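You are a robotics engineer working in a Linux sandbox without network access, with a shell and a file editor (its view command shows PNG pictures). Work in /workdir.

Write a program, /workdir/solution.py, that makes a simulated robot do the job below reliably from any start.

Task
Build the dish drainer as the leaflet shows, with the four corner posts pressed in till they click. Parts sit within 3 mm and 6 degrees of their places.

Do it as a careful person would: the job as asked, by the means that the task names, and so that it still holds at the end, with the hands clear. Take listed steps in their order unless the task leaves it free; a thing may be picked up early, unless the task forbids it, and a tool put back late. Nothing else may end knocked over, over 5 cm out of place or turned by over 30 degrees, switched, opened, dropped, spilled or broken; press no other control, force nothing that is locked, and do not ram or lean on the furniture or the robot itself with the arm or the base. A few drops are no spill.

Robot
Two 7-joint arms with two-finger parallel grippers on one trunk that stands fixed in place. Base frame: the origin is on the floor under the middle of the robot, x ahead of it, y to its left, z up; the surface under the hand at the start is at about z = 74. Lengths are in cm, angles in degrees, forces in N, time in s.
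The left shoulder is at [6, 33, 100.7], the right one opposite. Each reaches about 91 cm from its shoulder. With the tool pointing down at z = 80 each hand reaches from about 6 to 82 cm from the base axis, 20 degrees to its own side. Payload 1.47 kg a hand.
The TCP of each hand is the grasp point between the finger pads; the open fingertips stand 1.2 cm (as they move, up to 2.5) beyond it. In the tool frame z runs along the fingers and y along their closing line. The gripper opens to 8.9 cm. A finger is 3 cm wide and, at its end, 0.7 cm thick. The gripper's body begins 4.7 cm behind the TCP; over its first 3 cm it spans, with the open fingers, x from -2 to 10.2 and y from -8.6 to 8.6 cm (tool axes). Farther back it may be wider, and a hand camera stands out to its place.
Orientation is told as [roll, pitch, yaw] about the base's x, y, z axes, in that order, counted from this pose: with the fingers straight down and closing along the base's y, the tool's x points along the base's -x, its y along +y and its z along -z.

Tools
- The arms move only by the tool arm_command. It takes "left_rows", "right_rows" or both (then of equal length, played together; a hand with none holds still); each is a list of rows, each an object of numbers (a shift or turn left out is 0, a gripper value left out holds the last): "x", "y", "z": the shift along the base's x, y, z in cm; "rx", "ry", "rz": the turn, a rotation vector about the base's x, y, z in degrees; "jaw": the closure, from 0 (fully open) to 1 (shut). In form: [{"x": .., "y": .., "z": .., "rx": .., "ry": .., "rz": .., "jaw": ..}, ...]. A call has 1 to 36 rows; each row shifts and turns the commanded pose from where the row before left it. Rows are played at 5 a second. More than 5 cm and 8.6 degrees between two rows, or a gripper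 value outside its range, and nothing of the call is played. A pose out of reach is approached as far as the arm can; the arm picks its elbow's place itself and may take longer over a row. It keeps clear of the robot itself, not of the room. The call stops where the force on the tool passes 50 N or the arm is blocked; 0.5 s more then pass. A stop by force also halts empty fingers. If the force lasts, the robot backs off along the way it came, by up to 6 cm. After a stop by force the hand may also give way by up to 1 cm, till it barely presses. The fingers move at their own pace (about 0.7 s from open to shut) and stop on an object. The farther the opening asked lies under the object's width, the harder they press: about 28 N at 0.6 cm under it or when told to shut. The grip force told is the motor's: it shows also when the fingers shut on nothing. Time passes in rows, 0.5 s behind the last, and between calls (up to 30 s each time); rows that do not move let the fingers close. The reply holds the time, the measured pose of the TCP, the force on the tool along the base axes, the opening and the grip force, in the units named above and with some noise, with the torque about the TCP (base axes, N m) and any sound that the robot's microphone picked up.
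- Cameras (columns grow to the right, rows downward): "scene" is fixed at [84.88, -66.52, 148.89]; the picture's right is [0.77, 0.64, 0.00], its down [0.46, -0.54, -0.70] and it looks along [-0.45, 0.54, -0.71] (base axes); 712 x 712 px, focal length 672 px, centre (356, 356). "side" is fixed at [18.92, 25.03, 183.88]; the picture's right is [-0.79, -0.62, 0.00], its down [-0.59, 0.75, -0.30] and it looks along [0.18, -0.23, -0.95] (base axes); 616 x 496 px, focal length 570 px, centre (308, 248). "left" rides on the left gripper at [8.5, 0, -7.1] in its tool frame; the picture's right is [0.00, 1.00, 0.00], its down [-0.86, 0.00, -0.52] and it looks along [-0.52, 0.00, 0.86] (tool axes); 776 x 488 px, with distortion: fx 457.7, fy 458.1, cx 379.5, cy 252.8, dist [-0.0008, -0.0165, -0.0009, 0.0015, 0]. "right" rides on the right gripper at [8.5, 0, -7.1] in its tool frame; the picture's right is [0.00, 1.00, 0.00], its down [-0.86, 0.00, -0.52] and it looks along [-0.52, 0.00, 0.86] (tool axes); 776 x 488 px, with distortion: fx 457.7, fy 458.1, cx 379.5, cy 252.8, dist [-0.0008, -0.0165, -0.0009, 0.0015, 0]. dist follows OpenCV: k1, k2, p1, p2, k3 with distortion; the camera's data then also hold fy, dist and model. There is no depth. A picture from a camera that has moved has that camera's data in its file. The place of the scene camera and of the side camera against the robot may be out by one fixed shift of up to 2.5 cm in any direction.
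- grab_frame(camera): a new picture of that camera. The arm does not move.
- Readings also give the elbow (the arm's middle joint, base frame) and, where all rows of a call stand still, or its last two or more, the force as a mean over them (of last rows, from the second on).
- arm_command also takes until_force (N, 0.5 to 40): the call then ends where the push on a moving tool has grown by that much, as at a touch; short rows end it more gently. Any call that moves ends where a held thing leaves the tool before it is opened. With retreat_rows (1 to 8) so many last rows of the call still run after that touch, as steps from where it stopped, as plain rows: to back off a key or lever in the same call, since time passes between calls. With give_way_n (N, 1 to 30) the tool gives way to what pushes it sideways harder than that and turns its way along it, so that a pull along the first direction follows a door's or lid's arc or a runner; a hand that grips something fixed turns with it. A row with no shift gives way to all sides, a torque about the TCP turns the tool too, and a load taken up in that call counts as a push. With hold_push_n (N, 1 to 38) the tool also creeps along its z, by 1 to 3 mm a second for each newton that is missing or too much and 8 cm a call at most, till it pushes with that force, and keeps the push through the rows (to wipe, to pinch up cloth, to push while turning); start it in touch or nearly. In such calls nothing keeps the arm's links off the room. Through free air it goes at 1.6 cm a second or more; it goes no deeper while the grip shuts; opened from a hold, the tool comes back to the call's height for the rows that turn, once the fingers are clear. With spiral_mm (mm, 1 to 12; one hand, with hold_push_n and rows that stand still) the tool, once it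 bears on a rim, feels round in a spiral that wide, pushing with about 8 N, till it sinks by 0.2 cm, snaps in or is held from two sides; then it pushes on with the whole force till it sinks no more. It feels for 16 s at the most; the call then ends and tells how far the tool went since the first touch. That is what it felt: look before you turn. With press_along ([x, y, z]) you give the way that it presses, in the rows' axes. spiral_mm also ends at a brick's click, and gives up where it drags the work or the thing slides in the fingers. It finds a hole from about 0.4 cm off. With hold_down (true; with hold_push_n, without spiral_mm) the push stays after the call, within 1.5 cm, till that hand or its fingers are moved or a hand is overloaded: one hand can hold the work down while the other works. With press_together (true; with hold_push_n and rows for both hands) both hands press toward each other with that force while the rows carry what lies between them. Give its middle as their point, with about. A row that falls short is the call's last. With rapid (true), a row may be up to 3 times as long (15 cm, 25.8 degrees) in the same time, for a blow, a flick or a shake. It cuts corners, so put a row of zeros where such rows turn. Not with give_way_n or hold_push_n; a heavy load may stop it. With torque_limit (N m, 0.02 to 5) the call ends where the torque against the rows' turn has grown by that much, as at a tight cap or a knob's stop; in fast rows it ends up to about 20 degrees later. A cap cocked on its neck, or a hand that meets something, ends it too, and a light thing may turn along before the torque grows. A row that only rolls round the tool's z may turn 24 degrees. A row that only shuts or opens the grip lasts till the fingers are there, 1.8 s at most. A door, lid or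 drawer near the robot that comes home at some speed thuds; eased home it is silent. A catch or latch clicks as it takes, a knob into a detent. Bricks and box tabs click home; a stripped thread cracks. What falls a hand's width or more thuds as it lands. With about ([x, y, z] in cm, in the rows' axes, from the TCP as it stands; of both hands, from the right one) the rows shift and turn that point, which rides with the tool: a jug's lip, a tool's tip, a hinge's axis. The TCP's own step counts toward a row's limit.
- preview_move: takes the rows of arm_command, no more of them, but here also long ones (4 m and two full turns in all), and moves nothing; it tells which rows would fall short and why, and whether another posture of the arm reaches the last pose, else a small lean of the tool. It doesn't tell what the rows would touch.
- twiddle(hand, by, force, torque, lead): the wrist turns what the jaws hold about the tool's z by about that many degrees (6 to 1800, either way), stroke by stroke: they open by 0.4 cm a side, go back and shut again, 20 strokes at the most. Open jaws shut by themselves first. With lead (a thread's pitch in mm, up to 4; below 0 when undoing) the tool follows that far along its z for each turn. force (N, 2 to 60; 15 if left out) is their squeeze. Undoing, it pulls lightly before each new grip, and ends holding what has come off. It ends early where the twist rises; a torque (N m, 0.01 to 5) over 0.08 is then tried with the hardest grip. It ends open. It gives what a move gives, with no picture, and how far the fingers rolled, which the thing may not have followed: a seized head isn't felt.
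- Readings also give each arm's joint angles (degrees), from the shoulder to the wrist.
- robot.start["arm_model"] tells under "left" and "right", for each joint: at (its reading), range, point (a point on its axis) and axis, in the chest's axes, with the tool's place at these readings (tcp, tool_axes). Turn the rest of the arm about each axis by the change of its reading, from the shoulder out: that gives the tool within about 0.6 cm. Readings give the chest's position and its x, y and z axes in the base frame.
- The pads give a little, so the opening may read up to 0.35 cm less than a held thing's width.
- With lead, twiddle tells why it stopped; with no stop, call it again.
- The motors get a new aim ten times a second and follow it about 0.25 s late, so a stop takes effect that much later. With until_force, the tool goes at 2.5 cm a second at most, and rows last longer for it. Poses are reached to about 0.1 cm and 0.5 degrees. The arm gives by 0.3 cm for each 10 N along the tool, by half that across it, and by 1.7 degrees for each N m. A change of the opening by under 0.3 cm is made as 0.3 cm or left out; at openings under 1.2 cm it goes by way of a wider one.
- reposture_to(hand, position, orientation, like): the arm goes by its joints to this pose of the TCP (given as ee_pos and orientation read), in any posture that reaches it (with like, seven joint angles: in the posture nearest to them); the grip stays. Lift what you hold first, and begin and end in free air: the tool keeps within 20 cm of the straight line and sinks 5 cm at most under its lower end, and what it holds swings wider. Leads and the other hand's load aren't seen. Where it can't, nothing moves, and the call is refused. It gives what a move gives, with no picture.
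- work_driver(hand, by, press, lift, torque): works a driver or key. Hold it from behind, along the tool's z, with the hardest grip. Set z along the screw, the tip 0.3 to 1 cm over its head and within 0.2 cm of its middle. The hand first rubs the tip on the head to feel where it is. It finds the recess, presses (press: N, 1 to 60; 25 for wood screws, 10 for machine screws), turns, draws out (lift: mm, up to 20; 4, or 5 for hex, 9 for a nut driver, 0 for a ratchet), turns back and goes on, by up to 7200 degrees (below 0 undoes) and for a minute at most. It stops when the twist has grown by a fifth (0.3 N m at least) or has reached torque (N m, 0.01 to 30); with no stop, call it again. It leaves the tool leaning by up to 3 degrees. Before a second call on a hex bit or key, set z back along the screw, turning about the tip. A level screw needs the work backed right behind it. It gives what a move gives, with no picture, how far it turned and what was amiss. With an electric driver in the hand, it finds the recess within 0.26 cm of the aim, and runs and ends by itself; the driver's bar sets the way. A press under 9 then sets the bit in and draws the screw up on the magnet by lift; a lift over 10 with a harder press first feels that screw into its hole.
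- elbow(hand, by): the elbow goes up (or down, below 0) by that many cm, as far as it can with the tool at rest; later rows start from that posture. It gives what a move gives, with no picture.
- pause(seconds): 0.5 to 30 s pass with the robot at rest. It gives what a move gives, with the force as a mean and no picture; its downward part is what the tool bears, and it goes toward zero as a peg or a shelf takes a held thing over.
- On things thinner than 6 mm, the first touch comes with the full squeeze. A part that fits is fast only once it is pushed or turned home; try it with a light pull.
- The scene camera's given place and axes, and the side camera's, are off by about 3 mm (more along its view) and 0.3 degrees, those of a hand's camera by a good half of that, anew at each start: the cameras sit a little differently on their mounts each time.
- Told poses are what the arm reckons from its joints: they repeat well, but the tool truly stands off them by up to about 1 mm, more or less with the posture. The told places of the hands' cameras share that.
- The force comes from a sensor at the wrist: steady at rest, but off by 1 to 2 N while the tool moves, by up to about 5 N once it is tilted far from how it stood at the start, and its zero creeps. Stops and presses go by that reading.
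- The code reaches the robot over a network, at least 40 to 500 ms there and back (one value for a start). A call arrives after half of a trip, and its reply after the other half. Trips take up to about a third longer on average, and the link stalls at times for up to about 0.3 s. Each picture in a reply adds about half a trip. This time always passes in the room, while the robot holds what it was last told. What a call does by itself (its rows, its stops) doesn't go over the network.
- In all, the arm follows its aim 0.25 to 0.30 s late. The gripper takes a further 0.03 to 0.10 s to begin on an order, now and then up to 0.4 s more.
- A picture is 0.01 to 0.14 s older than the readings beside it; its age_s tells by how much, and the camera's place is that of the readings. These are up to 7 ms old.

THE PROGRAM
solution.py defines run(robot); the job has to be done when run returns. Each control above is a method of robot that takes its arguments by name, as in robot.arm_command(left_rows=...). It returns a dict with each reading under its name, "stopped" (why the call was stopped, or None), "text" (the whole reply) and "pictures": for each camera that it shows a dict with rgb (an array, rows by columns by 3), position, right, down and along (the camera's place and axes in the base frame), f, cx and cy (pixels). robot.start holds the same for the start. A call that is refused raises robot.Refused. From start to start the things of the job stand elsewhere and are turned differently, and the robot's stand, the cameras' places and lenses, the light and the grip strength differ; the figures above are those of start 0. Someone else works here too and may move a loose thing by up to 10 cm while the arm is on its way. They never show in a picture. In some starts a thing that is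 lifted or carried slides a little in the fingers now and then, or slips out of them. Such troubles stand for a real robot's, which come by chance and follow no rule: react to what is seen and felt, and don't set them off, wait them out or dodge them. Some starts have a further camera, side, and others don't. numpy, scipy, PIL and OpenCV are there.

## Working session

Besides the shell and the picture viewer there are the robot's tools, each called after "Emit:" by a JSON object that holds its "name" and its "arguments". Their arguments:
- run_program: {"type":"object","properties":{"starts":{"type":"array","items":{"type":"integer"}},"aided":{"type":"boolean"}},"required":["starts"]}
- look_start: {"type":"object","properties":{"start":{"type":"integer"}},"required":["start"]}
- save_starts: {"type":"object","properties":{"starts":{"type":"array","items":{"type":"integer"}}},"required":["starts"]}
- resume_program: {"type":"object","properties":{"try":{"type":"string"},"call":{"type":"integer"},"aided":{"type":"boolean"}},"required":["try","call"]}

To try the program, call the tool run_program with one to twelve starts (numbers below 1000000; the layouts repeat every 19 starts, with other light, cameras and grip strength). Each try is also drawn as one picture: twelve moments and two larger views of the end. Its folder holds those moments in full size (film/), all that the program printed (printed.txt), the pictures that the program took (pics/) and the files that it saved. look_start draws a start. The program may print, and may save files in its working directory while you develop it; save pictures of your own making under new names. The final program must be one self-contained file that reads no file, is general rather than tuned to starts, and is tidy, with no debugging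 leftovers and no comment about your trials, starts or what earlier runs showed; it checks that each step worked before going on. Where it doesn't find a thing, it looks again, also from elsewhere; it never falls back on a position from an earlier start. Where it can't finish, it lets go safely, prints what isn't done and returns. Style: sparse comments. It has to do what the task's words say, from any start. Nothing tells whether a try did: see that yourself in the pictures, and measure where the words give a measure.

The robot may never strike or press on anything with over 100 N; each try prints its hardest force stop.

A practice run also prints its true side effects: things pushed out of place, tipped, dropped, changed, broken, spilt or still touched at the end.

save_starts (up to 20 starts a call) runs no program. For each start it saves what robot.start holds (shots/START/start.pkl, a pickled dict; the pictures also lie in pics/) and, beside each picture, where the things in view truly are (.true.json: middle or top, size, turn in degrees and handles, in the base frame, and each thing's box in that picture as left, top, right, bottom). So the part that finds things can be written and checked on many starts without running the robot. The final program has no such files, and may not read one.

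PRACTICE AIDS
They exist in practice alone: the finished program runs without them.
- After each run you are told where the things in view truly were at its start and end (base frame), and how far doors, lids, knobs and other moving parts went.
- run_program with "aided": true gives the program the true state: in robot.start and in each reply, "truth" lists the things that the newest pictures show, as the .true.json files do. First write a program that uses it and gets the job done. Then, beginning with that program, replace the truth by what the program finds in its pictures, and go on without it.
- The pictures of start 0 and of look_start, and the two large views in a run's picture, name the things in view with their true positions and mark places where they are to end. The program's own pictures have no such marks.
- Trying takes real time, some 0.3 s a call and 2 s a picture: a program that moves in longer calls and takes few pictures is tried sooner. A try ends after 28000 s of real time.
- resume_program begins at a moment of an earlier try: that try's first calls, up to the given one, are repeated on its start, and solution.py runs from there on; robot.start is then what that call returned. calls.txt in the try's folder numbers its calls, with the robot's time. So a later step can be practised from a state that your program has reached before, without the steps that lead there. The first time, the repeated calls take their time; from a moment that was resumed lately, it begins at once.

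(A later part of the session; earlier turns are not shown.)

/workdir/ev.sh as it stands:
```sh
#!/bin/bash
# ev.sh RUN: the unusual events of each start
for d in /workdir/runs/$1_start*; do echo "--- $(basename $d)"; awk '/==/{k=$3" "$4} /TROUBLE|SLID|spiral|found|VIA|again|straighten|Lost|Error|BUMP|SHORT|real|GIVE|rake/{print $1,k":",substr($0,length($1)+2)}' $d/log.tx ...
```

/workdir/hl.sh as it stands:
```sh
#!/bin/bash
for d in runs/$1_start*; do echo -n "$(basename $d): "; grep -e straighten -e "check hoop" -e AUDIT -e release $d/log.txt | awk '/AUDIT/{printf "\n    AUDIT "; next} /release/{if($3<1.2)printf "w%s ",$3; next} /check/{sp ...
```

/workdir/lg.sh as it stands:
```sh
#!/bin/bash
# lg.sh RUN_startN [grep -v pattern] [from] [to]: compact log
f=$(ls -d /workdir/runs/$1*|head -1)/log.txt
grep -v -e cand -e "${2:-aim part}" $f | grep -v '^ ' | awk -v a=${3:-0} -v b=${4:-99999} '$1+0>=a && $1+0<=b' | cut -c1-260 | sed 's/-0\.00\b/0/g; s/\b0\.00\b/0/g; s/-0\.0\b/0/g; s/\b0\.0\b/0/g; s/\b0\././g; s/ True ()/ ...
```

Emit:
{"name": "run_program", "arguments": {"starts": [28,41,54,23,24,25,26,29,30,32,34,47]}}

```text
start 28: the program ran to its end; ended at 964 s after 505 calls; force stops 0; side effects: none; picture: runs/018_start28/film.png
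truly, at the start (base frame, cm): drainer base middle [65.3, -4.6, 75.2], turned -90.0 degrees; hoop runner middle [82.9, 29.7, 74.8], turned 88.0 degrees; hoop runner middle [51.6, 25.2, 75.8], turned -63.0 degrees; plate hoop middle [72.2, 35.9, 79.4], turned -89.0 degrees; plate hoop middle [72.3, 31.8, 79.4], turned -89.0 degrees; plate hoop middle [72.3, 27.7, 79.4], turned -89.0 degrees; plate hoop middle [72.4, 23.6, 79.4], turned -89.0 degrees; plate hoop middle [72.4, 19.5, 79.4], turned -89.0 degrees; plate hoop middle [72.5, 15.4, 79.4], turned -89.0 degrees; side rail middle [63.1, -48.6, 75.7], turned 2.0 degrees; side rail middle [63.0, -43.8, 75.7], turned 2.0 degrees; cup peg middle [52.0, -31.3, 78.6], turned -88.0 degrees; cup peg middle [59.0, -31.1, 78.6], turned -88.0 degrees; cup peg middle [66.0, -30.8, 78.6], turned -88.0 degrees; cup peg middle [73.0, -30.6, 78.6], turned -88.0 degrees; cutlery holder middle [76.1, -37.9, 79.2], turned -83.0 degrees
truly, at the end (base frame, cm): drainer base middle [65.2, -4.7, 75.2], turned -90.0 degrees; hoop runner middle [69.3, -1.6, 75.5], turned 90.0 degrees; hoop runner middle [61.3, -1.5, 75.5], turned -90.0 degrees; plate hoop middle [65.3, -7.8, 78.9], turned -90.0 degrees; plate hoop middle [65.3, 2.2, 78.9], turned -90.0 degrees; plate hoop middle [65.3, 4.7, 78.9], turned -90.0 degrees; plate hoop middle [65.3, -5.3, 78.9], turned -90.0 degrees; plate hoop middle [65.3, -2.8, 78.9], turned -90.0 degrees; plate hoop middle [65.3, -0.3, 78.9], turned -90.0 degrees; side rail middle [73.5, -4.7, 82.0], turned 90.0 degrees; side rail middle [57.0, -4.7, 82.0], turned 90.0 degrees; cup peg middle [57.1, -0.2, 84.7], turned 58.0 degrees; cup peg middle [57.0, -9.2, 84.7], turned 57.0 degrees; cup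 peg middle [73.5, -9.2, 84.7], turned -16.0 degrees; cup peg middle [73.6, -0.3, 84.7], turned -30.0 degrees; cutlery holder middle [65.2, -14.2, 78.9], turned -90.0 degrees
The drainer is built.

start 41: the program ran to its end; ended at 914 s after 469 calls; force stops 0; side effects: none; picture: runs/018_start41/film.png
truly, at the start (base frame, cm): drainer base middle [57.1, -1.1, 75.2], turned -90.0 degrees; hoop runner middle [46.2, 24.3, 75.8], turned -102.0 degrees; hoop runner middle [37.4, 29.8, 75.0], turned 97.0 degrees; plate hoop middle [62.2, 39.2, 79.4], turned -86.0 degrees; plate hoop middle [62.4, 35.1, 79.4], turned -86.0 degrees; plate hoop middle [62.7, 31.0, 79.4], turned -86.0 degrees; plate hoop middle [63.0, 26.9, 79.4], turned -86.0 degrees; plate hoop middle [63.2, 22.8, 79.4], turned -86.0 degrees; plate hoop middle [63.5, 18.7, 79.4], turned -86.0 degrees; side rail middle [54.3, -46.4, 75.7], turned -1.0 degrees; side rail middle [54.4, -41.6, 75.7], turned -1.0 degrees; cup peg middle [44.2, -28.5, 78.6], turned -91.0 degrees; cup peg middle [51.2, -28.7, 78.6], turned -91.0 degrees; cup peg middle [58.2, -28.8, 78.6], turned -91.0 degrees; cup peg middle [65.2, -28.9, 78.6], turned -91.0 degrees; cutlery holder middle [60.6, -35.4, 79.2], turned -91.0 degrees
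truly, at the end (base frame, cm): drainer base middle [57.1, -1.2, 75.2], turned -90.0 degrees; hoop runner middle [53.1, 1.9, 75.5], turned -89.0 degrees; hoop runner middle [61.1, 2.0, 75.5], turned -89.0 degrees; plate hoop middle [57.2, -4.3, 78.9], turned -89.0 degrees; plate hoop middle [57.1, -1.8, 78.9], turned -90.0 degrees; plate hoop middle [57.1, 0.7, 78.9], turned -90.0 degrees; plate hoop middle [57.0, 3.2, 78.9], turned -90.0 degrees; plate hoop middle [57.1, 5.7, 78.9], turned -90.0 degrees; plate hoop middle [57.0, 8.3, 78.9], turned -90.0 degrees; side rail middle [65.4, -1.2, 82.0], turned 90.0 degrees; side rail middle [48.9, -1.3, 82.0], turned 91.0 degrees; cup peg middle [48.9, 3.2, 84.7], turned 60.0 degrees; cup peg middle [49.0, -5.8, 84.7], turned 60.0 degrees; cup peg middle [65.4, -5.7, 84.7], turned 60.0 degrees; cup peg middle [65.3, 3.3, 84.7], turned -59.0 degrees; cutlery holder middle [57.2, -10.7, 78.9], turned -90.0 degrees
The drainer is built.

start 54: the program ran to its end; ended at 1100 s after 578 calls; force stops 0; side effects: none; picture: runs/018_start54/film.png
truly, at the start (base frame, cm): drainer base middle [44.8, -9.2, 75.2], turned -89.0 degrees; hoop runner middle [48.8, 37.6, 75.0], turned 1.0 degrees; hoop runner middle [24.5, 28.2, 75.0], turned 84.0 degrees; plate hoop middle [49.6, 31.8, 79.4], turned -95.0 degrees; plate hoop middle [49.3, 27.7, 79.4], turned -95.0 degrees; plate hoop middle [49.0, 23.6, 79.4], turned -95.0 degrees; plate hoop middle [48.6, 19.5, 79.4], turned -95.0 degrees; plate hoop middle [48.3, 15.4, 79.4], turned -95.0 degrees; plate hoop middle [48.0, 11.3, 79.4], turned -95.0 degrees; side rail middle [43.5, -52.4, 75.7], turned 0.0 degrees; side rail middle [43.5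, -47.6, 75.7], turned 0.0 degrees; cup peg middle [33.0, -34.7, 78.6], turned -90.0 degrees; cup peg middle [40.0, -34.7, 78.6], turned -90.0 degrees; cup peg middle [47.0, -34.7, 78.6], turned -90.0 degrees; cup peg middle [54.0, -34.7, 78.6], turned -90.0 degrees; cutlery holder middle [41.2, -58.1, 78.2], turned 102.0 degrees
truly, at the end (base frame, cm): drainer base middle [44.7, -9.2, 75.2], turned -89.0 degrees; hoop runner middle [48.7, -5.9, 75.5], turned -89.0 degrees; hoop runner middle [40.7, -6.0, 75.5], turned -89.0 degrees; plate hoop middle [44.8, -12.3, 78.9], turned -89.0 degrees; plate hoop middle [44.8, -9.7, 78.9], turned -89.0 degrees; plate hoop middle [44.7, -7.2, 78.9], turned -89.0 degrees; plate hoop middle [44.7, -4.7, 78.9], turned -89.0 degrees; plate hoop middle [44.7, -2.2, 78.9], turned -89.0 degrees; plate hoop middle [44.6, 0.3, 78.9], turned -89.0 degrees; side rail middle [53.0, -9.1, 82.0], turned 91.0 degrees; side rail middle [36.5, -9.3, 82.0], turned 91.0 degrees; cup peg middle [36.5, -4.8, 84.7], turned 59.0 degrees; cup peg middle [36.6, -13.8, 84.7], turned 58.0 degrees; cup peg middle [52.9, -4.5, 84.7], turned 61.0 degrees; cup peg middle [53.0, -13.6, 84.7], turned 60.0 degrees; cutlery holder middle [44.8, -18.6, 78.9], turned 91.0 degrees
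The drainer is built.

start 23: the program ran to its end; ended at 935 s after 470 calls; force stops 0; side effects: none; picture: runs/018_start23/film.png
truly, at the start (base frame, cm): drainer base middle [62.8, 0.3, 75.2], turned -91.0 degrees; hoop runner middle [55.1, 34.8, 75.8], turned -88.0 degrees; hoop runner middle [42.3, 33.8, 75.5], turned -70.0 degrees; plate hoop middle [66.2, 45.4, 79.4], turned -88.0 degrees; plate hoop middle [66.3, 41.3, 79.4], turned -88.0 degrees; plate hoop middle [66.5, 37.2, 79.4], turned -88.0 degrees; plate hoop middle [66.6, 33.1, 79.4], turned -88.0 degrees; plate hoop middle [66.8, 29.0, 79.4], turned -88.0 degrees; plate hoop middle [66.9, 24.9, 79.4], turned -88.0 degrees; side rail middle [58.5, -42.4, 75.7], turned 0.0 degrees; side rail middle [58.5, -37.6, 75.7], turned 0.0 degrees; cup peg middle [48.0, -24.7, 78.6], turned -90.0 degrees; cup peg middle [55.0, -24.7, 78.6], turned -90.0 degrees; cup peg middle [62.0, -24.7, 78.6], turned -90.0 degrees; cup peg middle [69.0, -24.7, 78.6], turned -90.0 degrees; cutlery holder middle [58.5, -49.8, 78.2], turned 124.0 degrees
truly, at the end (base frame, cm): drainer base middle [62.7, 0.2, 75.2], turned -91.0 degrees; hoop runner middle [66.7, 3.4, 75.5], turned 89.0 degrees; hoop runner middle [58.7, 3.4, 75.5], turned -91.0 degrees; plate hoop middle [62.6, -2.9, 78.9], turned -91.0 degrees; plate hoop middle [62.7, -0.3, 78.9], turned -91.0 degrees; plate hoop middle [62.7, 2.1, 78.9], turned -91.0 degrees; plate hoop middle [62.8, 4.6, 78.9], turned -91.0 degrees; plate hoop middle [62.7, 7.1, 78.9], turned -91.0 degrees; plate hoop middle [62.8, 9.6, 78.9], turned -91.0 degrees; side rail middle [70.9, 0.1, 82.0], turned 89.0 degrees; side rail middle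 [54.5, 0.4, 82.0], turned 89.0 degrees; cup peg middle [71.0, 4.6, 84.7], turned -46.0 degrees; cup peg middle [54.4, -4.1, 84.7], turned 59.0 degrees; cup peg middle [54.6, 4.9, 84.7], turned 59.0 degrees; cup peg middle [70.8, -4.4, 84.7], turned -46.0 degrees; cutlery holder middle [62.6, -9.2, 78.9], turned 89.0 degrees
The drainer is built.

start 24: the program ran to its end; ended at 161 s after 60 calls; force stops 0; side effects: none; picture: runs/018_start24/film.png
truly, at the start (base frame, cm): drainer base middle [44.7, 1.5, 75.2], turned -88.0 degrees; hoop runner middle [62.1, 33.2, 74.8], turned 98.0 degrees; hoop runner middle [25.6, 14.9, 74.8], turned -86.0 degrees; plate hoop middle [51.5, 41.5, 79.4], turned -90.0 degrees; plate hoop middle [51.5, 37.4, 79.4], turned -90.0 degrees; plate hoop middle [51.5, 33.3, 79.4], turned -90.0 degrees; plate hoop middle [51.5, 29.2, 79.4], turned -90.0 degrees; plate hoop middle [51.5, 25.1, 79.4], turned -90.0 degrees; plate hoop middle [51.5, 21.0, 79.4], turned -90.0 degrees; side rail middle [45.8, -42.9, 75.7], turned 3.0 degrees; side rail middle [45.5, -38.1, 75.7], turned 3.0 degrees; cup peg middle [34.2, -25.9, 78.6], turned -87.0 degrees; cup peg middle [41.2, -25.5, 78.6], turned -87.0 degrees; cup peg middle [48.2, -25.0, 78.6], turned -87.0 degrees; cup peg middle [55.2, -24.6, 78.6], turned -87.0 degrees; cutlery holder middle [51.1, -31.4, 79.2], turned -87.0 degrees
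truly, at the end (base frame, cm): drainer base middle [44.7, 1.5, 75.2], turned -88.0 degrees; hoop runner middle [40.7, 4.5, 75.5], turned -88.0 degrees; hoop runner middle [25.6, 14.9, 74.8], turned -86.0 degrees; plate hoop middle [51.5, 41.5, 79.4], turned -90.0 degrees; plate hoop middle [51.5, 37.4, 79.4], turned -90.0 degrees; plate hoop middle [51.5, 33.3, 79.4], turned -90.0 degrees; plate hoop middle [51.5, 29.2, 79.4], turned -90.0 degrees; plate hoop middle [51.5, 25.1, 79.4], turned -90.0 degrees; plate hoop middle [51.5, 21.0, 79.4], turned -90.0 degrees; side rail middle [45.8, -42.9, 75.7], turned 3.0 degrees; side rail middle [45.5, -38.1, 75.7], turned 3.0 degrees; cup peg middle [34.2, -25.9, 78.6], turned -87.0 degrees; cup peg middle [41.2, -25.5, 78.6], turned -87.0 degrees; cup peg middle [48.2, -25.0, 78.6], turned -87.0 degrees; cup peg middle [55.2, -24.6, 78.6], turned -87.0 degrees; cutlery holder middle [51.1, -31.4, 79.2], turned -87.0 degrees
Stopped: no runner can be gripped and brought to its place
Not done: 1 of 2 runners not fitted; 6 of 6 hoops not fitted; 1 of 1 holders not fitted; 1 of 1 dividers not fitted; 4 of 4 posts not fitted; 2 of 2 rails not fitted; 4 of 4 pegs not fitted

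start 25: the program ran to its end; ended at 984 s after 460 calls; force stops 0; side effects: none; picture: runs/018_start25/film.png
truly, at the start (base frame, cm): drainer base middle [48.5, -2.3, 75.2], turned -92.0 degrees; hoop runner middle [44.3, 44.2, 75.2], turned 8.0 degrees; hoop runner middle [65.2, 38.7, 74.8], turned -91.0 degrees; plate hoop middle [54.8, 37.5, 79.4], turned -95.0 degrees; plate hoop middle [54.4, 33.4, 79.4], turned -95.0 degrees; plate hoop middle [54.1, 29.3, 79.4], turned -95.0 degrees; plate hoop middle [53.8, 25.2, 79.4], turned -95.0 degrees; plate hoop middle [53.4, 21.1, 79.4], turned -95.0 degrees; plate hoop middle [53.1, 17.0, 79.4], turned -95.0 degrees; side rail middle [48.5, -47.4, 75.7], turned 0.0 degrees; side rail middle [48.5, -42.6, 75.7], turned 0.0 degrees; cup peg middle [38.0, -29.7, 78.6], turned -90.0 degrees; cup peg middle [45.0, -29.7, 78.6], turned -90.0 degrees; cup peg middle [52.0, -29.7, 78.6], turned -90.0 degrees; cup peg middle [59.0, -29.7, 78.6], turned -90.0 degrees; cutlery holder middle [66.0, -32.0, 78.8], turned 156.0 degrees
truly, at the end (base frame, cm): drainer base middle [48.4, -2.5, 75.2], turned -92.0 degrees; hoop runner middle [52.6, 0.6, 75.5], turned -92.0 degrees; hoop runner middle [44.6, 0.9, 75.5], turned 88.0 degrees; plate hoop middle [48.4, -5.5, 78.9], turned -92.0 degrees; plate hoop middle [48.4, -2.9, 78.9], turned -92.0 degrees; plate hoop middle [48.5, -0.5, 78.9], turned -92.0 degrees; plate hoop middle [48.6, 2.0, 78.9], turned -92.0 degrees; plate hoop middle [48.7, 4.6, 78.9], turned -92.0 degrees; plate hoop middle [48.8, 7.0, 78.9], turned -92.0 degrees; side rail middle [56.6, -2.7, 82.0], turned 88.0 degrees; side rail middle [40.2, -2.1, 82.0],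 turned 88.0 degrees; cup peg middle [40.4, 2.4, 84.7], turned 58.0 degrees; cup peg middle [40.1, -6.6, 84.7], turned 56.0 degrees; cup peg middle [56.9, 1.8, 84.7], turned 58.0 degrees; cup peg middle [56.5, -7.2, 84.7], turned 58.0 degrees; cutlery holder middle [48.0, -11.9, 78.9], turned 88.0 degrees
The drainer is built.

start 26: the program ran to its end; ended at 1052 s after 486 calls; force stops 0; side effects: none; picture: runs/018_start26/film.png
truly, at the start (base frame, cm): drainer base middle [56.7, 7.9, 75.2], turned -89.0 degrees; hoop runner middle [71.4, 42.0, 74.8], turned -90.0 degrees; hoop runner middle [44.7, 38.3, 75.8], turned 112.0 degrees; plate hoop middle [63.3, 48.4, 79.4], turned -103.0 degrees; plate hoop middle [62.4, 44.4, 79.4], turned -103.0 degrees; plate hoop middle [61.5, 40.4, 79.4], turned -103.0 degrees; plate hoop middle [60.6, 36.4, 79.4], turned -103.0 degrees; plate hoop middle [59.7, 32.4, 79.4], turned -103.0 degrees; plate hoop middle [58.8, 28.4, 79.4], turned -103.0 degrees; side rail middle [54.7, -36.8, 75.7], turned -2.0 degrees; side rail middle [54.9, -32.0, 75.7], turned -2.0 degrees; cup peg middle [44.7, -18.8, 78.6], turned -92.0 degrees; cup peg middle [51.7, -19.0, 78.6], turned -92.0 degrees; cup peg middle [58.7, -19.2, 78.6], turned -92.0 degrees; cup peg middle [65.7, -19.4, 78.6], turned -92.0 degrees; cutlery holder middle [57.4, -44.4, 78.2], turned 178.0 degrees
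truly, at the end (base frame, cm): drainer base middle [56.7, 7.8, 75.2], turned -89.0 degrees; hoop runner middle [52.7, 10.9, 75.5], turned 91.0 degrees; hoop runner middle [60.7, 11.1, 75.5], turned 91.0 degrees; plate hoop middle [56.8, 4.7, 78.9], turned -89.0 degrees; plate hoop middle [56.7, 7.2, 78.9], turned -89.0 degrees; plate hoop middle [56.7, 9.8, 78.9], turned -89.0 degrees; plate hoop middle [56.6, 12.3, 78.9], turned -89.0 degrees; plate hoop middle [56.6, 14.7, 78.9], turned -89.0 degrees; plate hoop middle [56.5, 17.2, 78.9], turned -89.0 degrees; side rail middle [64.9, 8.0, 82.0], turned 91.0 degrees; side rail middle [48.5, 7.7, 82.0], turned 91.0 degrees; cup peg middle [64.8, 12.5, 84.7], turned -59.0 degrees; cup peg middle [48.4, 12.2, 84.7], turned 46.0 degrees; cup peg middle [48.5, 3.3, 84.7], turned 46.0 degrees; cup peg middle [65.0, 3.6, 84.7], turned -59.0 degrees; cutlery holder middle [56.9, -1.6, 78.9], turned -89.0 degrees
The drainer is built.

start 29: the program ran to its end; ended at 1128 s after 540 calls; force stops 0; side effects: none; picture: runs/018_start29/film.png
truly, at the start (base frame, cm): drainer base middle [59.6, 11.1, 75.2], turned -94.0 degrees; hoop runner middle [63.3, 58.7, 74.8], turned -3.0 degrees; hoop runner middle [44.1, 45.9, 75.8], turned -110.0 degrees; plate hoop middle [65.0, 52.3, 79.4], turned -88.0 degrees; plate hoop middle [65.2, 48.3, 79.4], turned -88.0 degrees; plate hoop middle [65.3, 44.2, 79.4], turned -88.0 degrees; plate hoop middle [65.5, 40.1, 79.4], turned -88.0 degrees; plate hoop middle [65.6, 36.0, 79.4], turned -88.0 degrees; plate hoop middle [65.8, 31.9, 79.4], turned -88.0 degrees; side rail middle [58.0, -32.9, 75.7], turned -5.0 degrees; side rail middle [58.5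, -28.1, 75.7], turned -5.0 degrees; cup peg middle [49.3, -14.2, 78.6], turned -95.0 degrees; cup peg middle [56.2, -14.9, 78.6], turned -95.0 degrees; cup peg middle [63.2, -15.6, 78.6], turned -95.0 degrees; cup peg middle [70.2, -16.2, 78.6], turned -95.0 degrees; cutlery holder middle [65.1, -22.3, 79.2], turned -95.0 degrees
truly, at the end (base frame, cm): drainer base middle [59.5, 11.1, 75.2], turned -95.0 degrees; hoop runner middle [63.7, 13.9, 75.5], turned -95.0 degrees; hoop runner middle [55.7, 14.5, 75.5], turned 85.0 degrees; plate hoop middle [59.3, 8.0, 78.9], turned -94.0 degrees; plate hoop middle [59.4, 10.5, 78.9], turned -94.0 degrees; plate hoop middle [59.7, 13.1, 78.9], turned -94.0 degrees; plate hoop middle [59.8, 15.5, 78.9], turned -94.0 degrees; plate hoop middle [60.1, 17.9, 78.9], turned -94.0 degrees; plate hoop middle [60.2, 20.4, 78.9], turned -94.0 degrees; side rail middle [67.7, 10.4, 82.0], turned 85.0 degrees; side rail middle [51.3, 11.8, 82.0], turned 85.0 degrees; cup peg middle [68.1, 14.9, 84.7], turned -65.0 degrees; cup peg middle [67.4, 6.0, 84.7], turned -79.0 degrees; cup peg middle [51.7, 16.3, 84.7], turned 26.0 degrees; cup peg middle [51.0, 7.3, 84.7], turned 40.0 degrees; cutlery holder middle [58.8, 1.7, 78.9], turned -94.0 degrees
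The drainer is built.

start 30: the program ran to its end; ended at 930 s after 508 calls; force stops 0; side effects: none; picture: runs/018_start30/film.png
truly, at the start (base frame, cm): drainer base middle [52.9, 6.6, 75.2], turned -95.0 degrees; hoop runner middle [42.5, 38.9, 75.8], turned -111.0 degrees; hoop runner middle [33.2, 39.2, 75.5], turned -92.0 degrees; plate hoop middle [55.8, 49.3, 79.4], turned -84.0 degrees; plate hoop middle [56.2, 45.2, 79.4], turned -84.0 degrees; plate hoop middle [56.7, 41.1, 79.4], turned -84.0 degrees; plate hoop middle [57.1, 37.1, 79.4], turned -84.0 degrees; plate hoop middle [57.6, 33.0, 79.4], turned -84.0 degrees; plate hoop middle [58.0, 28.9, 79.4], turned -84.0 degrees; side rail middle [50.1, -36.6, 75.7], turned -1.0 degrees; side rail middle [50.2, -31.8, 75.7], turned -1.0 degrees; cup peg middle [39.8, -18.8, 78.6], turned -91.0 degrees; cup peg middle [46.8, -18.8, 78.6], turned -91.0 degrees; cup peg middle [53.8, -18.9, 78.6], turned -91.0 degrees; cup peg middle [60.8, -19.0, 78.6], turned -91.0 degrees; cutlery holder middle [51.5, -45.2, 78.2], turned 126.0 degrees
truly, at the end (base frame, cm): drainer base middle [52.8, 6.5, 75.2], turned -96.0 degrees; hoop runner middle [49.1, 10.0, 75.5], turned 84.0 degrees; hoop runner middle [57.1, 9.2, 75.5], turned 84.0 degrees; plate hoop middle [52.4, 3.5, 78.9], turned -96.0 degrees; plate hoop middle [52.7, 5.9, 78.9], turned -95.0 degrees; plate hoop middle [52.9, 8.4, 78.9], turned -95.0 degrees; plate hoop middle [53.2, 10.9, 78.9], turned -95.0 degrees; plate hoop middle [53.4, 13.3, 78.9], turned -96.0 degrees; plate hoop middle [53.7, 15.9, 78.9], turned -96.0 degrees; side rail middle [61.0, 5.7, 82.0], turned 85.0 degrees; side rail middle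 [44.7, 7.3, 82.0], turned 84.0 degrees; cup peg middle [61.4, 10.1, 84.7], turned -50.0 degrees; cup peg middle [45.1, 11.8, 84.7], turned 40.0 degrees; cup peg middle [44.3, 2.8, 84.7], turned 40.0 degrees; cup peg middle [60.6, 1.2, 84.7], turned 40.0 degrees; cutlery holder middle [51.9, -2.9, 78.9], turned 84.0 degrees
The drainer is built.

start 32: the program ran to its end; ended at 944 s after 480 calls; force stops 0; side effects: none; picture: runs/018_start32/film.png
truly, at the start (base frame, cm): drainer base middle [58.3, 10.2, 75.2], turned -89.0 degrees; hoop runner middle [51.4, 51.7, 75.8], turned -100.0 degrees; hoop runner middle [37.7, 37.1, 75.8], turned 57.0 degrees; plate hoop middle [60.2, 50.7, 79.4], turned -96.0 degrees; plate hoop middle [59.8, 46.6, 79.4], turned -96.0 degrees; plate hoop middle [59.4, 42.5, 79.4], turned -96.0 degrees; plate hoop middle [59.0, 38.4, 79.4], turned -96.0 degrees; plate hoop middle [58.6, 34.4, 79.4], turned -96.0 degrees; plate hoop middle [58.2, 30.3, 79.4], turned -96.0 degrees; side rail middle [54.9, -31.8, 75.7], turned 0.0 degrees; side rail middle [54.9, -27.0, 75.7], turned 0.0 degrees; cup peg middle [44.5, -14.1, 78.6], turned -90.0 degrees; cup peg middle [51.5, -14.1, 78.6], turned -90.0 degrees; cup peg middle [58.5, -14.2, 78.6], turned -90.0 degrees; cup peg middle [65.5, -14.2, 78.6], turned -90.0 degrees; cutlery holder middle [62.4, -21.0, 79.2], turned 103.0 degrees
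truly, at the end (base frame, cm): drainer base middle [58.1, 10.0, 75.2], turned -89.0 degrees; hoop runner middle [54.1, 13.1, 75.5], turned 91.0 degrees; hoop runner middle [62.1, 13.3, 75.5], turned -89.0 degrees; plate hoop middle [58.2, 6.9, 78.9], turned -89.0 degrees; plate hoop middle [58.1, 9.4, 78.9], turned -89.0 degrees; plate hoop middle [58.1, 11.9, 78.9], turned -89.0 degrees; plate hoop middle [58.1, 14.5, 78.9], turned -89.0 degrees; plate hoop middle [58.1, 17.0, 78.9], turned -88.0 degrees; plate hoop middle [57.9, 19.6, 78.9], turned -89.0 degrees; side rail middle [66.4, 10.1, 82.0], turned 91.0 degrees; side rail middle [50.0, 9.9, 82.0], turned 91.0 degrees; cup peg middle [66.5, 5.6, 84.7], turned -59.0 degrees; cup peg middle [66.3, 14.6, 84.7], turned -59.0 degrees; cup peg middle [50.1, 5.4, 84.7], turned 45.0 degrees; cup peg middle [49.8, 14.4, 84.7], turned 46.0 degrees; cutlery holder middle [58.4, 0.6, 78.9], turned 91.0 degrees
The drainer is built.

start 34: the program ran to its end; ended at 894 s after 501 calls; force stops 0; side effects: none; picture: runs/018_start34/film.png
truly, at the start (base frame, cm): drainer base middle [62.5, 11.5, 75.2], turned -89.0 degrees; hoop runner middle [65.2, 60.9, 74.8], turned -29.0 degrees; hoop runner middle [41.2, 24.9, 75.5], turned 93.0 degrees; plate hoop middle [63.2, 50.8, 79.4], turned -91.0 degrees; plate hoop middle [63.1, 46.7, 79.4], turned -91.0 degrees; plate hoop middle [63.1, 42.6, 79.4], turned -91.0 degrees; plate hoop middle [63.0, 38.5, 79.4], turned -91.0 degrees; plate hoop middle [62.9, 34.4, 79.4], turned -91.0 degrees; plate hoop middle [62.8, 30.3, 79.4], turned -91.0 degrees; side rail middle [58.5, -32.4, 75.7], turned 0.0 degrees; side rail middle [58.5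, -27.6, 75.7], turned 0.0 degrees; cup peg middle [48.0, -14.7, 78.6], turned -90.0 degrees; cup peg middle [55.0, -14.7, 78.6], turned -90.0 degrees; cup peg middle [62.0, -14.7, 78.6], turned -90.0 degrees; cup peg middle [69.0, -14.7, 78.6], turned -90.0 degrees; cutlery holder middle [76.0, -23.3, 78.2], turned -1.0 degrees
truly, at the end (base frame, cm): drainer base middle [62.4, 11.2, 75.2], turned -90.0 degrees; hoop runner middle [58.4, 14.4, 75.5], turned -90.0 degrees; hoop runner middle [66.4, 14.4, 75.5], turned 90.0 degrees; plate hoop middle [62.5, 8.2, 78.9], turned -90.0 degrees; plate hoop middle [62.5, 10.6, 78.9], turned -89.0 degrees; plate hoop middle [62.4, 13.2, 78.9], turned -90.0 degrees; plate hoop middle [62.3, 15.6, 78.9], turned -90.0 degrees; plate hoop middle [62.4, 18.2, 78.9], turned -90.0 degrees; plate hoop middle [62.4, 20.7, 78.9], turned -90.0 degrees; side rail middle [70.6, 11.2, 82.0], turned 90.0 degrees; side rail middle [54.2, 11.1, 82.0], turned 90.0 degrees; cup peg middle [54.2, 15.6, 84.7], turned -75.0 degrees; cup peg middle [70.7, 15.7, 84.7], turned -60.0 degrees; cup peg middle [70.7, 6.7, 84.7], turned -105.0 degrees; cup peg middle [54.3, 6.6, 84.7], turned 45.0 degrees; cutlery holder middle [62.4, 1.7, 78.9], turned -90.0 degrees
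The drainer is built.

start 47: the program ran to its end; ended at 300 s after 123 calls; force stops 1, the hardest at 50 N; side effects: none; picture: runs/018_start47/film.png
truly, at the start (base frame, cm): drainer base middle [65.3, -4.6, 75.2], turned -90.0 degrees; hoop runner middle [82.9, 29.7, 74.8], turned 88.0 degrees; hoop runner middle [51.6, 25.2, 75.8], turned -63.0 degrees; plate hoop middle [72.2, 35.9, 79.4], turned -89.0 degrees; plate hoop middle [72.3, 31.8, 79.4], turned -89.0 degrees; plate hoop middle [72.3, 27.7, 79.4], turned -89.0 degrees; plate hoop middle [72.4, 23.6, 79.4], turned -89.0 degrees; plate hoop middle [72.4, 19.5, 79.4], turned -89.0 degrees; plate hoop middle [72.5, 15.4, 79.4], turned -89.0 degrees; side rail middle [63.1, -48.6, 75.7], turned 2.0 degrees; side rail middle [63.0, -43.8, 75.7], turned 2.0 degrees; cup peg middle [52.0, -31.3, 78.6], turned -88.0 degrees; cup peg middle [59.0, -31.1, 78.6], turned -88.0 degrees; cup peg middle [66.0, -30.8, 78.6], turned -88.0 degrees; cup peg middle [73.0, -30.6, 78.6], turned -88.0 degrees; cutlery holder middle [76.1, -37.9, 79.2], turned -83.0 degrees
truly, at the end (base frame, cm): drainer base middle [65.3, -4.6, 75.2], turned -90.0 degrees; hoop runner middle [87.1, 28.8, 74.8], turned 78.0 degrees; hoop runner middle [61.3, -1.4, 75.5], turned -90.0 degrees; plate hoop middle [71.2, 36.2, 79.4], turned -88.0 degrees; plate hoop middle [71.2, 31.8, 79.4], turned -88.0 degrees; plate hoop middle [71.4, 27.9, 79.4], turned -88.0 degrees; plate hoop middle [71.6, 23.9, 79.4], turned -88.0 degrees; plate hoop middle [71.7, 19.7, 79.4], turned -88.0 degrees; plate hoop middle [71.8, 15.6, 79.4], turned -88.0 degrees; side rail middle [63.1, -48.6, 75.7], turned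 2.0 degrees; side rail middle [63.0, -43.8, 75.7], turned 2.0 degrees; cup peg middle [52.0, -31.3, 78.6], turned -88.0 degrees; cup peg middle [59.0, -31.1, 78.6], turned -88.0 degrees; cup peg middle [66.0, -30.8, 78.6], turned -88.0 degrees; cup peg middle [73.0, -30.6, 78.6], turned -88.0 degrees; cutlery holder middle [76.1, -37.9, 79.2], turned -83.0 degrees
Stopped: no runner can be gripped and brought to its place
Not done: 1 of 2 runners not fitted; 6 of 6 hoops not fitted; 1 of 1 holders not fitted; 1 of 1 dividers not fitted; 4 of 4 posts not fitted; 2 of 2 rails not fitted; 4 of 4 pegs not fitted
```

```bash
cd /workdir; ./ev.sh 018 "real\|zzz" | cut -c1-150; ./hl.sh 018; echo; ./lg.sh 018_start24 anchor; ./lg.sh 018_start47 anchor 50
```

```text
--- 018_start23
108 hoop left: SLID (28.41 .52) wide (58.12 .70) <-.03 0 -.52|.1 .3 .1>
158 hoop left: straighten (-.06 -.05 -.18) (-.10 -.30 .30)
432 peg left: SLID (20.17 .62) wide (29.26 .73) <-.09 .01 .10|.2 1.1 0>
--- 018_start24
--- 018_start25
48 runner left: SLID (40.28 .49) wide (116.60 .77) <-.06 0 .24|0 .1 0>
68 runner left: SLID (11.06 .43) wide (54.57 .75) <-.08 -.12 .72|-.9 -1.3 -.1>
77 runner left: SLID (96.90 .68) wide (142.71 .77) <.02 .02 -.03|-3.0 .8 0>
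209 holder right: SLID (-10.63 .31) wide (74.00 .60) <.15 .03 1.74|-1.5 .5 .1>
340 rail right: SLID (69.96 .68) wide (88.46 .74) <.07 0 -.12|.5 .3 -.1>
400 peg right: SLID (19.27 .55) wide (26.61 .61) <.02 .01 .12|-.2 .1 0>
--- 018_start26
62 runner left: SLID (33.27 .62) wide (54.10 .79) <-.03 .01 .21|-1.0 .3 .9>
72 runner left: SLID (109.71 .73) wide (130.36 .79) <-.05 0 .08|-1.3 .1 -.5>
213 holder right: SLID (52.64 .57) wide (70.85 .65) <-.01 0 .08|-.3 -.1 -.3>
459 peg right: straighten (.08 .01 -.21) (0 -1.30 .80)
464 peg right: straighten (.06 -.02 -.21) (-.10 -1.30 .80)
469 peg right: straighten (-.02 -.06 -.20) (-.20 -1.20 .70)
474 peg right: straighten (-.03 .01 -.21) (-.10 -1.30 .80)
--- 018_start28
69 runner left: SLID (4.21 .39) wide (54.88 .79) <-.21 -.02 .53|-1.5 0 1.1>
105 hoop left: straighten (.04 -.05 -.09) (0 .10 .70)
110 hoop left: straighten (.13 -.06 -.09) (-.20 .30 .50)
196 hoop left: SLID (34.86 .60) wide (56.64 .73) <-.20 .02 .26|.1 2.7 .1>
318 post right: SLID (36.96 .67) wide (47.78 .71) <.04 -.01 -.01|-.1 .4 0>
386 rail right: SLID (70.16 .64) wide (111.38 .80) <.01 0 .11|-.6 -.3 -.2>
434 peg right: SLID (15.49 .51) wide (33.59 .70) <.05 .01 .18|-.2 .1 0>
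494 peg right: straighten (-.02 .03 -.14) (-.60 1.30 .30)
--- 018_start29
51 runner left: SLID (-1.33 .35) wide (114.46 .76) <-.03 .01 .31|.1 -.1 -.1>
76 runner left: SLID (107.21 .71) wide (129.65 .78) <-.03 .01 .06|1.1 -.3 .1>
293 post left: SHORT <56.50 -5.96 88.53|179.9 .1 -93.3> <56.82 -9.60 86.32|180.0 0 -95.3>
293 post left: TROUBLE a pose was out of reach <56.50 -5.96 88.53|179.9 .1 -93.3> 3.07
304 post left: found post .59 <56.71 -9.56 75.25|.1 0 -11.3>
405 rail right: SLID (21.02 .44) wide (89.49 .71) <-.08 -.01 .18|-1.0 -.5 -.5>
512 peg right: straighten (0 .02 -.22) (.50 .20 1.00)
523 peg right: straighten (.01 -.06 -.22) (.50 .30 .80)
528 peg right: straighten (.02 -.01 -.21) (.50 .30 .70)
--- 018_start30
317 post right: SLID (32.70 .73) wide (42.23 .83) <-.06 0 .09|.2 1.2 0>
497 peg right: straighten (.06 .03 -.24) (.10 -.20 .60)
--- 018_start32
208 holder right: SLID (43.65 .52) wide (59.04 .59) <.03 .02 -.06|-.4 .2 .3>
236 divider right: SLID (50.65 .60) wide (63.73 .66) <.08 0 .12|.2 1.9 .4>
322 post right: SLID (23.18 .55) wide (30.88 .61) <.07 .01 -.09|-.2 .1 0>
366 rail right: SLID (64.14 .65) wide (80.91 .72) <0 .02 -.10|-.9 -.1 -.4>
387 peg left: SLID (18.62 .60) wide (26.70 .72) <-.08 .01 -.02|.5 .7 0>
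469 peg left: straighten (.08 -.08 -.13) (-.30 0 .40)
--- 018_start34
195 holder right: SLID (14.33 .41) wide (83.94 .68) <-.05 -.02 .47|.7 .7 .2>
218 divider right: SLID (48.47 .59) wide (68.69 .69) <0 .02 .38|0 .4 -.6>
243 post left: SLID (37.07 .74) wide (48.23 .84) <.08 -.03 -.02|-.1 .6 0>
462 peg left: straighten (-.02 -.03 -.19) (-.40 0 .50)
470 peg left: straighten (.04 -.03 -.17) (-.30 -.20 .50)
475 peg left: straighten (.05 -.01 -.17) (-.40 0 .70)
490 peg left: straighten (-.03 -.04 -.18) (-.80 -.10 .80)
--- 018_start41
54 runner left: == runner left 2.24 <0 1.92 .80|-90.0 0 180.0> <48.00 -1.22 85.04|-135.0 0 0> VIA
73 runner left: SLID (21.96 .87) wide (29.77 .93) <0 .10 -.08|.3 .7 .4>
82 runner right: SLID (31.88 .44) wide (150.43 .78) <-.04 -.01 .12|.3 -.7 0>
208 hoop left: SLID (37.55 .58) wide (56.49 .69) <.02 .06 -.27|.1 .7 .4>
--- 018_start47
75 runner left: TROUBLE the grip missed <81.95 32.30 78.05|-159.2 -14.4 -97.3> 0
84 runner left: found runner .74 <84.04 29.55 74.00|0 0 78.8>
94 runner left: TROUBLE the grip missed <83.73 32.72 77.62|-154.0 .3 -101.0> 0
103 runner left: found runner .79 <85.95 29.05 74.00|0 0 74.9>
113 runner left: TROUBLE the grip missed <84.84 29.01 77.89|151.5 -13.3 82.0> 0
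122 runner left: found runner .79 <87.09 28.79 74.02|-2.6 .1 78.1>
--- 018_start54
58 runner left: == runner left 4.29 <.39 2.87 .80|-90.0 0 168.0> <44.65 -5.24 85.04|-135.0 0 0> VIA
100 runner right: SLID (168.32 .72) wide (205.37 .79) <-.07 .02 .07|1.4 .3 .2>
120 runner left: == runner left 2.98 <-3.40 2.31 .80|90.0 0 24.0> <44.65 -5.24 85.04|-135.0 0 0> VIA
164 runner right: SLID (151.75 .80) wide (178.74 .88) <.01 -.03 -.07|-.5 .2 0>
182 hoop right: SLID (36.22 .57) wide (71.07 .78) <.04 -.03 1.05|.5 -.3 -.2>
240 hoop left: SLID (24.37 .50) wide (60.45 .72) <.01 .02 .99|.1 -.5 .1>
490 peg right: SLID (26.14 .62) wide (37.63 .73) <.05 -.02 .12|-.4 .1 0>
514 peg right: SLID (4.83 .40) wide (36.55 .70) <.04 -.03 .30|-.1 .2 0>
018_start23: w1.01 0.2 w1.01 0.4 w1.01 0.8 w1.01 -2.5 -2.5 S 0.5 w1.01 0.1 w1.01 0.3 -0.1 0.1 0.7 0.5 -0.2 0.3 
    AUDIT 
018_start24: 
018_start25: w1.00 0.1 w1.00 -0.1 w1.00 0.0 w1.00 0.5 w1.00 -0.3 w1.00 0.2 0.2 -0.1 -0.1 0.4 -0.3 0.1 
    AUDIT 
018_start26: w1.01 0.4 w1.01 0.3 w1.01 0.0 w1.01 0.2 w1.01 0.3 w1.01 0.4 -5.1 0.5 0.3 0.5 0.3 0.6 
    AUDIT -4.9 S -5.0 S -4.4 S -5.0 S 0.4 1.0 0.5 0.3 0.4 0.2 0.6 
    AUDIT 
018_start28: w0.99 2.1 2.1 S 2.6 S 0.0 w0.99 0.6 w0.99 0.6 w0.99 0.2 w0.99 -0.3 w0.99 0.1 0.1 0.3 0.2 -5.1 -0.3 0.3 
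    AUDIT -5.4 S 0.2 0.0 0.1 0.3 0.4 -0.2 0.2 
    AUDIT 
018_start29: w0.99 0.2 w0.99 0.5 w0.99 0.3 w0.99 0.0 w0.99 0.4 w0.99 0.2 0.3 1.0 -4.0 -2.6 -5.2 -0.2 
    AUDIT -3.8 S 0.3 -1.8 -5.0 S -5.1 S 0.2 0.2 0.2 0.1 -1.9 0.1 0.1 
    AUDIT 
018_start30: w1.01 0.3 w1.01 0.4 w1.01 -0.2 w1.01 -0.0 w1.01 0.1 w1.01 -0.2 0.0 -5.2 -0.0 -0.2 0.3 -0.6 
    AUDIT -5.2 S 0.3 0.0 0.4 0.1 -0.1 0.2 -0.6 
    AUDIT 
018_start32: w0.99 -0.2 w0.99 0.0 w0.99 0.2 w0.99 0.6 w0.99 0.4 w0.99 0.4 2.9 0.2 -0.1 0.4 0.2 0.0 
    AUDIT 2.5 S -1.7 -2.1 0.2 0.0 0.4 0.1 0.2 
    AUDIT 
018_start34: w1.01 -0.2 w1.01 -0.1 w1.01 0.1 w1.01 0.1 w1.01 0.4 w1.01 -0.7 4.9 -0.6 -5.6 1.7 -0.1 -0.8 
    AUDIT 4.7 S -0.6 -5.2 S -5.2 S 0.4 -0.2 -0.6 0.2 5.3 -0.3 -0.4 
    AUDIT 5.3 S -0.2 -0.2 -0.4 0.1 -0.5 -0.2 -0.3 
    AUDIT 
018_start41: w0.99 -0.4 w0.99 -0.1 w0.99 -0.3 w0.99 -0.1 w0.99 -0.1 w0.99 -0.1 -0.3 -0.5 -0.5 -0.3 -0.2 -0.1 
    AUDIT 
018_start47: 
018_start54: w1.00 -0.0 w1.00 0.1 w1.00 -0.0 w1.00 0.0 w1.00 -0.1 w1.00 0.4 0.1 -0.2 -0.1 -0.1 -0.4 0.4 
    AUDIT 

 fixture base <44.82 1.55 74.00|0 0 -88.0> .89; lens <-.02 .05 -.09|0 -.1 0> <44.76 1.47 74.00|0 0 -88.1> (.87 1869); fixture tray <45.04 -30.79 74.00|0 0 3.3> .79; loose holder <51.07 -31.43 75.00|0 0 93.3> .71; lens <-.12 -.15 -.11|.1 .1 0> <44.72 1.55 74.00|0 0 -87.9> (.89 1881); fixture rack <43.43 31.21 74.00|0 0 .1> .86; loose runner <62.02 33.26 74.00|0 0 98.3> .82; loose runner <14.47 12.26 74.50|123.7 -1.7 89.0> .59; fixture leaflet <65.00 .17 74.00|0 0 1.3> .93;
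35 == runner left .86 <-.39 0 2.91|180.0 -12.0 0> <-3.20 -4.00 .72|0 0 0> direct; pre runner (.86 211) moved <-.06 -.02 .06|.7 -.1 0> local <62.05 33.20 74.06|.7 -.1 98.3>; grip 2.01 (.10 .20 .50) <.01 .03 0|.4 -.2 0>; aim part (48.39 .76) wide (54.37 .81) <0 0 -.06|-.1 .8 .1>; aim part (119.38 .78) wide (123.91 .80) <.01 -.01 -.02|-.5 .2 -.1>; aim part (121.91 .80) wide (122.52 .80) <-.07 -.02 .04|.1 .1 0>; down 0 miss (.03 -.03) short -.02 (-.20 0 .10) True; release 2.85; check runner .90 210 <0 .01 0|0 .1 -.1>; real 266.36 cpu 45.27;
 aim part (54.25 .79) wide (58.07 .81) <.05 .04 -.09|.1 .4 .1>; aim part (123.52 .79) wide (124.34 .79) <.05 .01 -.02|.7 -.1 0>; aim part (127.70 .82) wide (128.70 .82) <.06 .01 -.02|0 -.2 0>; down 0 miss (.03 .05) short .01 (-.40 .60 .60) True; release 2.75; check runner .85 196 <.01 0 0|0 .1 -.2>;
63 == runner left 5.41 <2.48 0 2.96|180.0 -15.0 180.0> <-3.20 4.00 .72|0 0 0> direct; pre runner (.94 242) moved <.06 -.19 .08|-5.8 .2 0> local <82.96 29.70 74.08|-5.8 .2 87.6>; grip 0 (-.10 .70 2.70) <.11 -.20 -.64|.4 0 -.3>;
75 TROUBLE the grip missed <81.95 32.30 78.05|-159.2 -14.4 -97.3> 0; found runner .74 <84.04 29.55 74.00|0 0 78.8>;
84 == runner left 8.72 <3.00 0 2.66|180.0 0 180.0> <-3.20 4.00 .72|0 0 0> direct; pre runner (.88 173) moved <.05 -.23 -.07|-7.8 -.2 0> local <84.28 29.55 73.93|-7.8 -.2 78.8>; grip 0 (-.40 .70 3.40) <-.02 -.41 -.50|.2 -.1 -.1>;
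94 TROUBLE the grip missed <83.73 32.72 77.62|-154.0 .3 -101.0> 0; found runner .79 <85.95 29.05 74.00|0 0 74.9>;
103 == runner left 7.67 <-.48 0 2.96|180.0 -15.0 0> <-3.20 4.00 .72|0 0 0> direct; pre runner (.93 207) moved <.04 -.24 .09|-9.2 .1 0> local <86.19 29.03 74.09|-9.2 .1 75.0>; grip 0 (-.90 .90 4.90) <.19 .42 -.32|-.5 .1 0>;
113 TROUBLE the grip missed <84.84 29.01 77.89|151.5 -13.3 82.0> 0; found runner .79 <87.09 28.79 74.02|-2.6 .1 78.1>; real 463.74 cpu 73.40;
```

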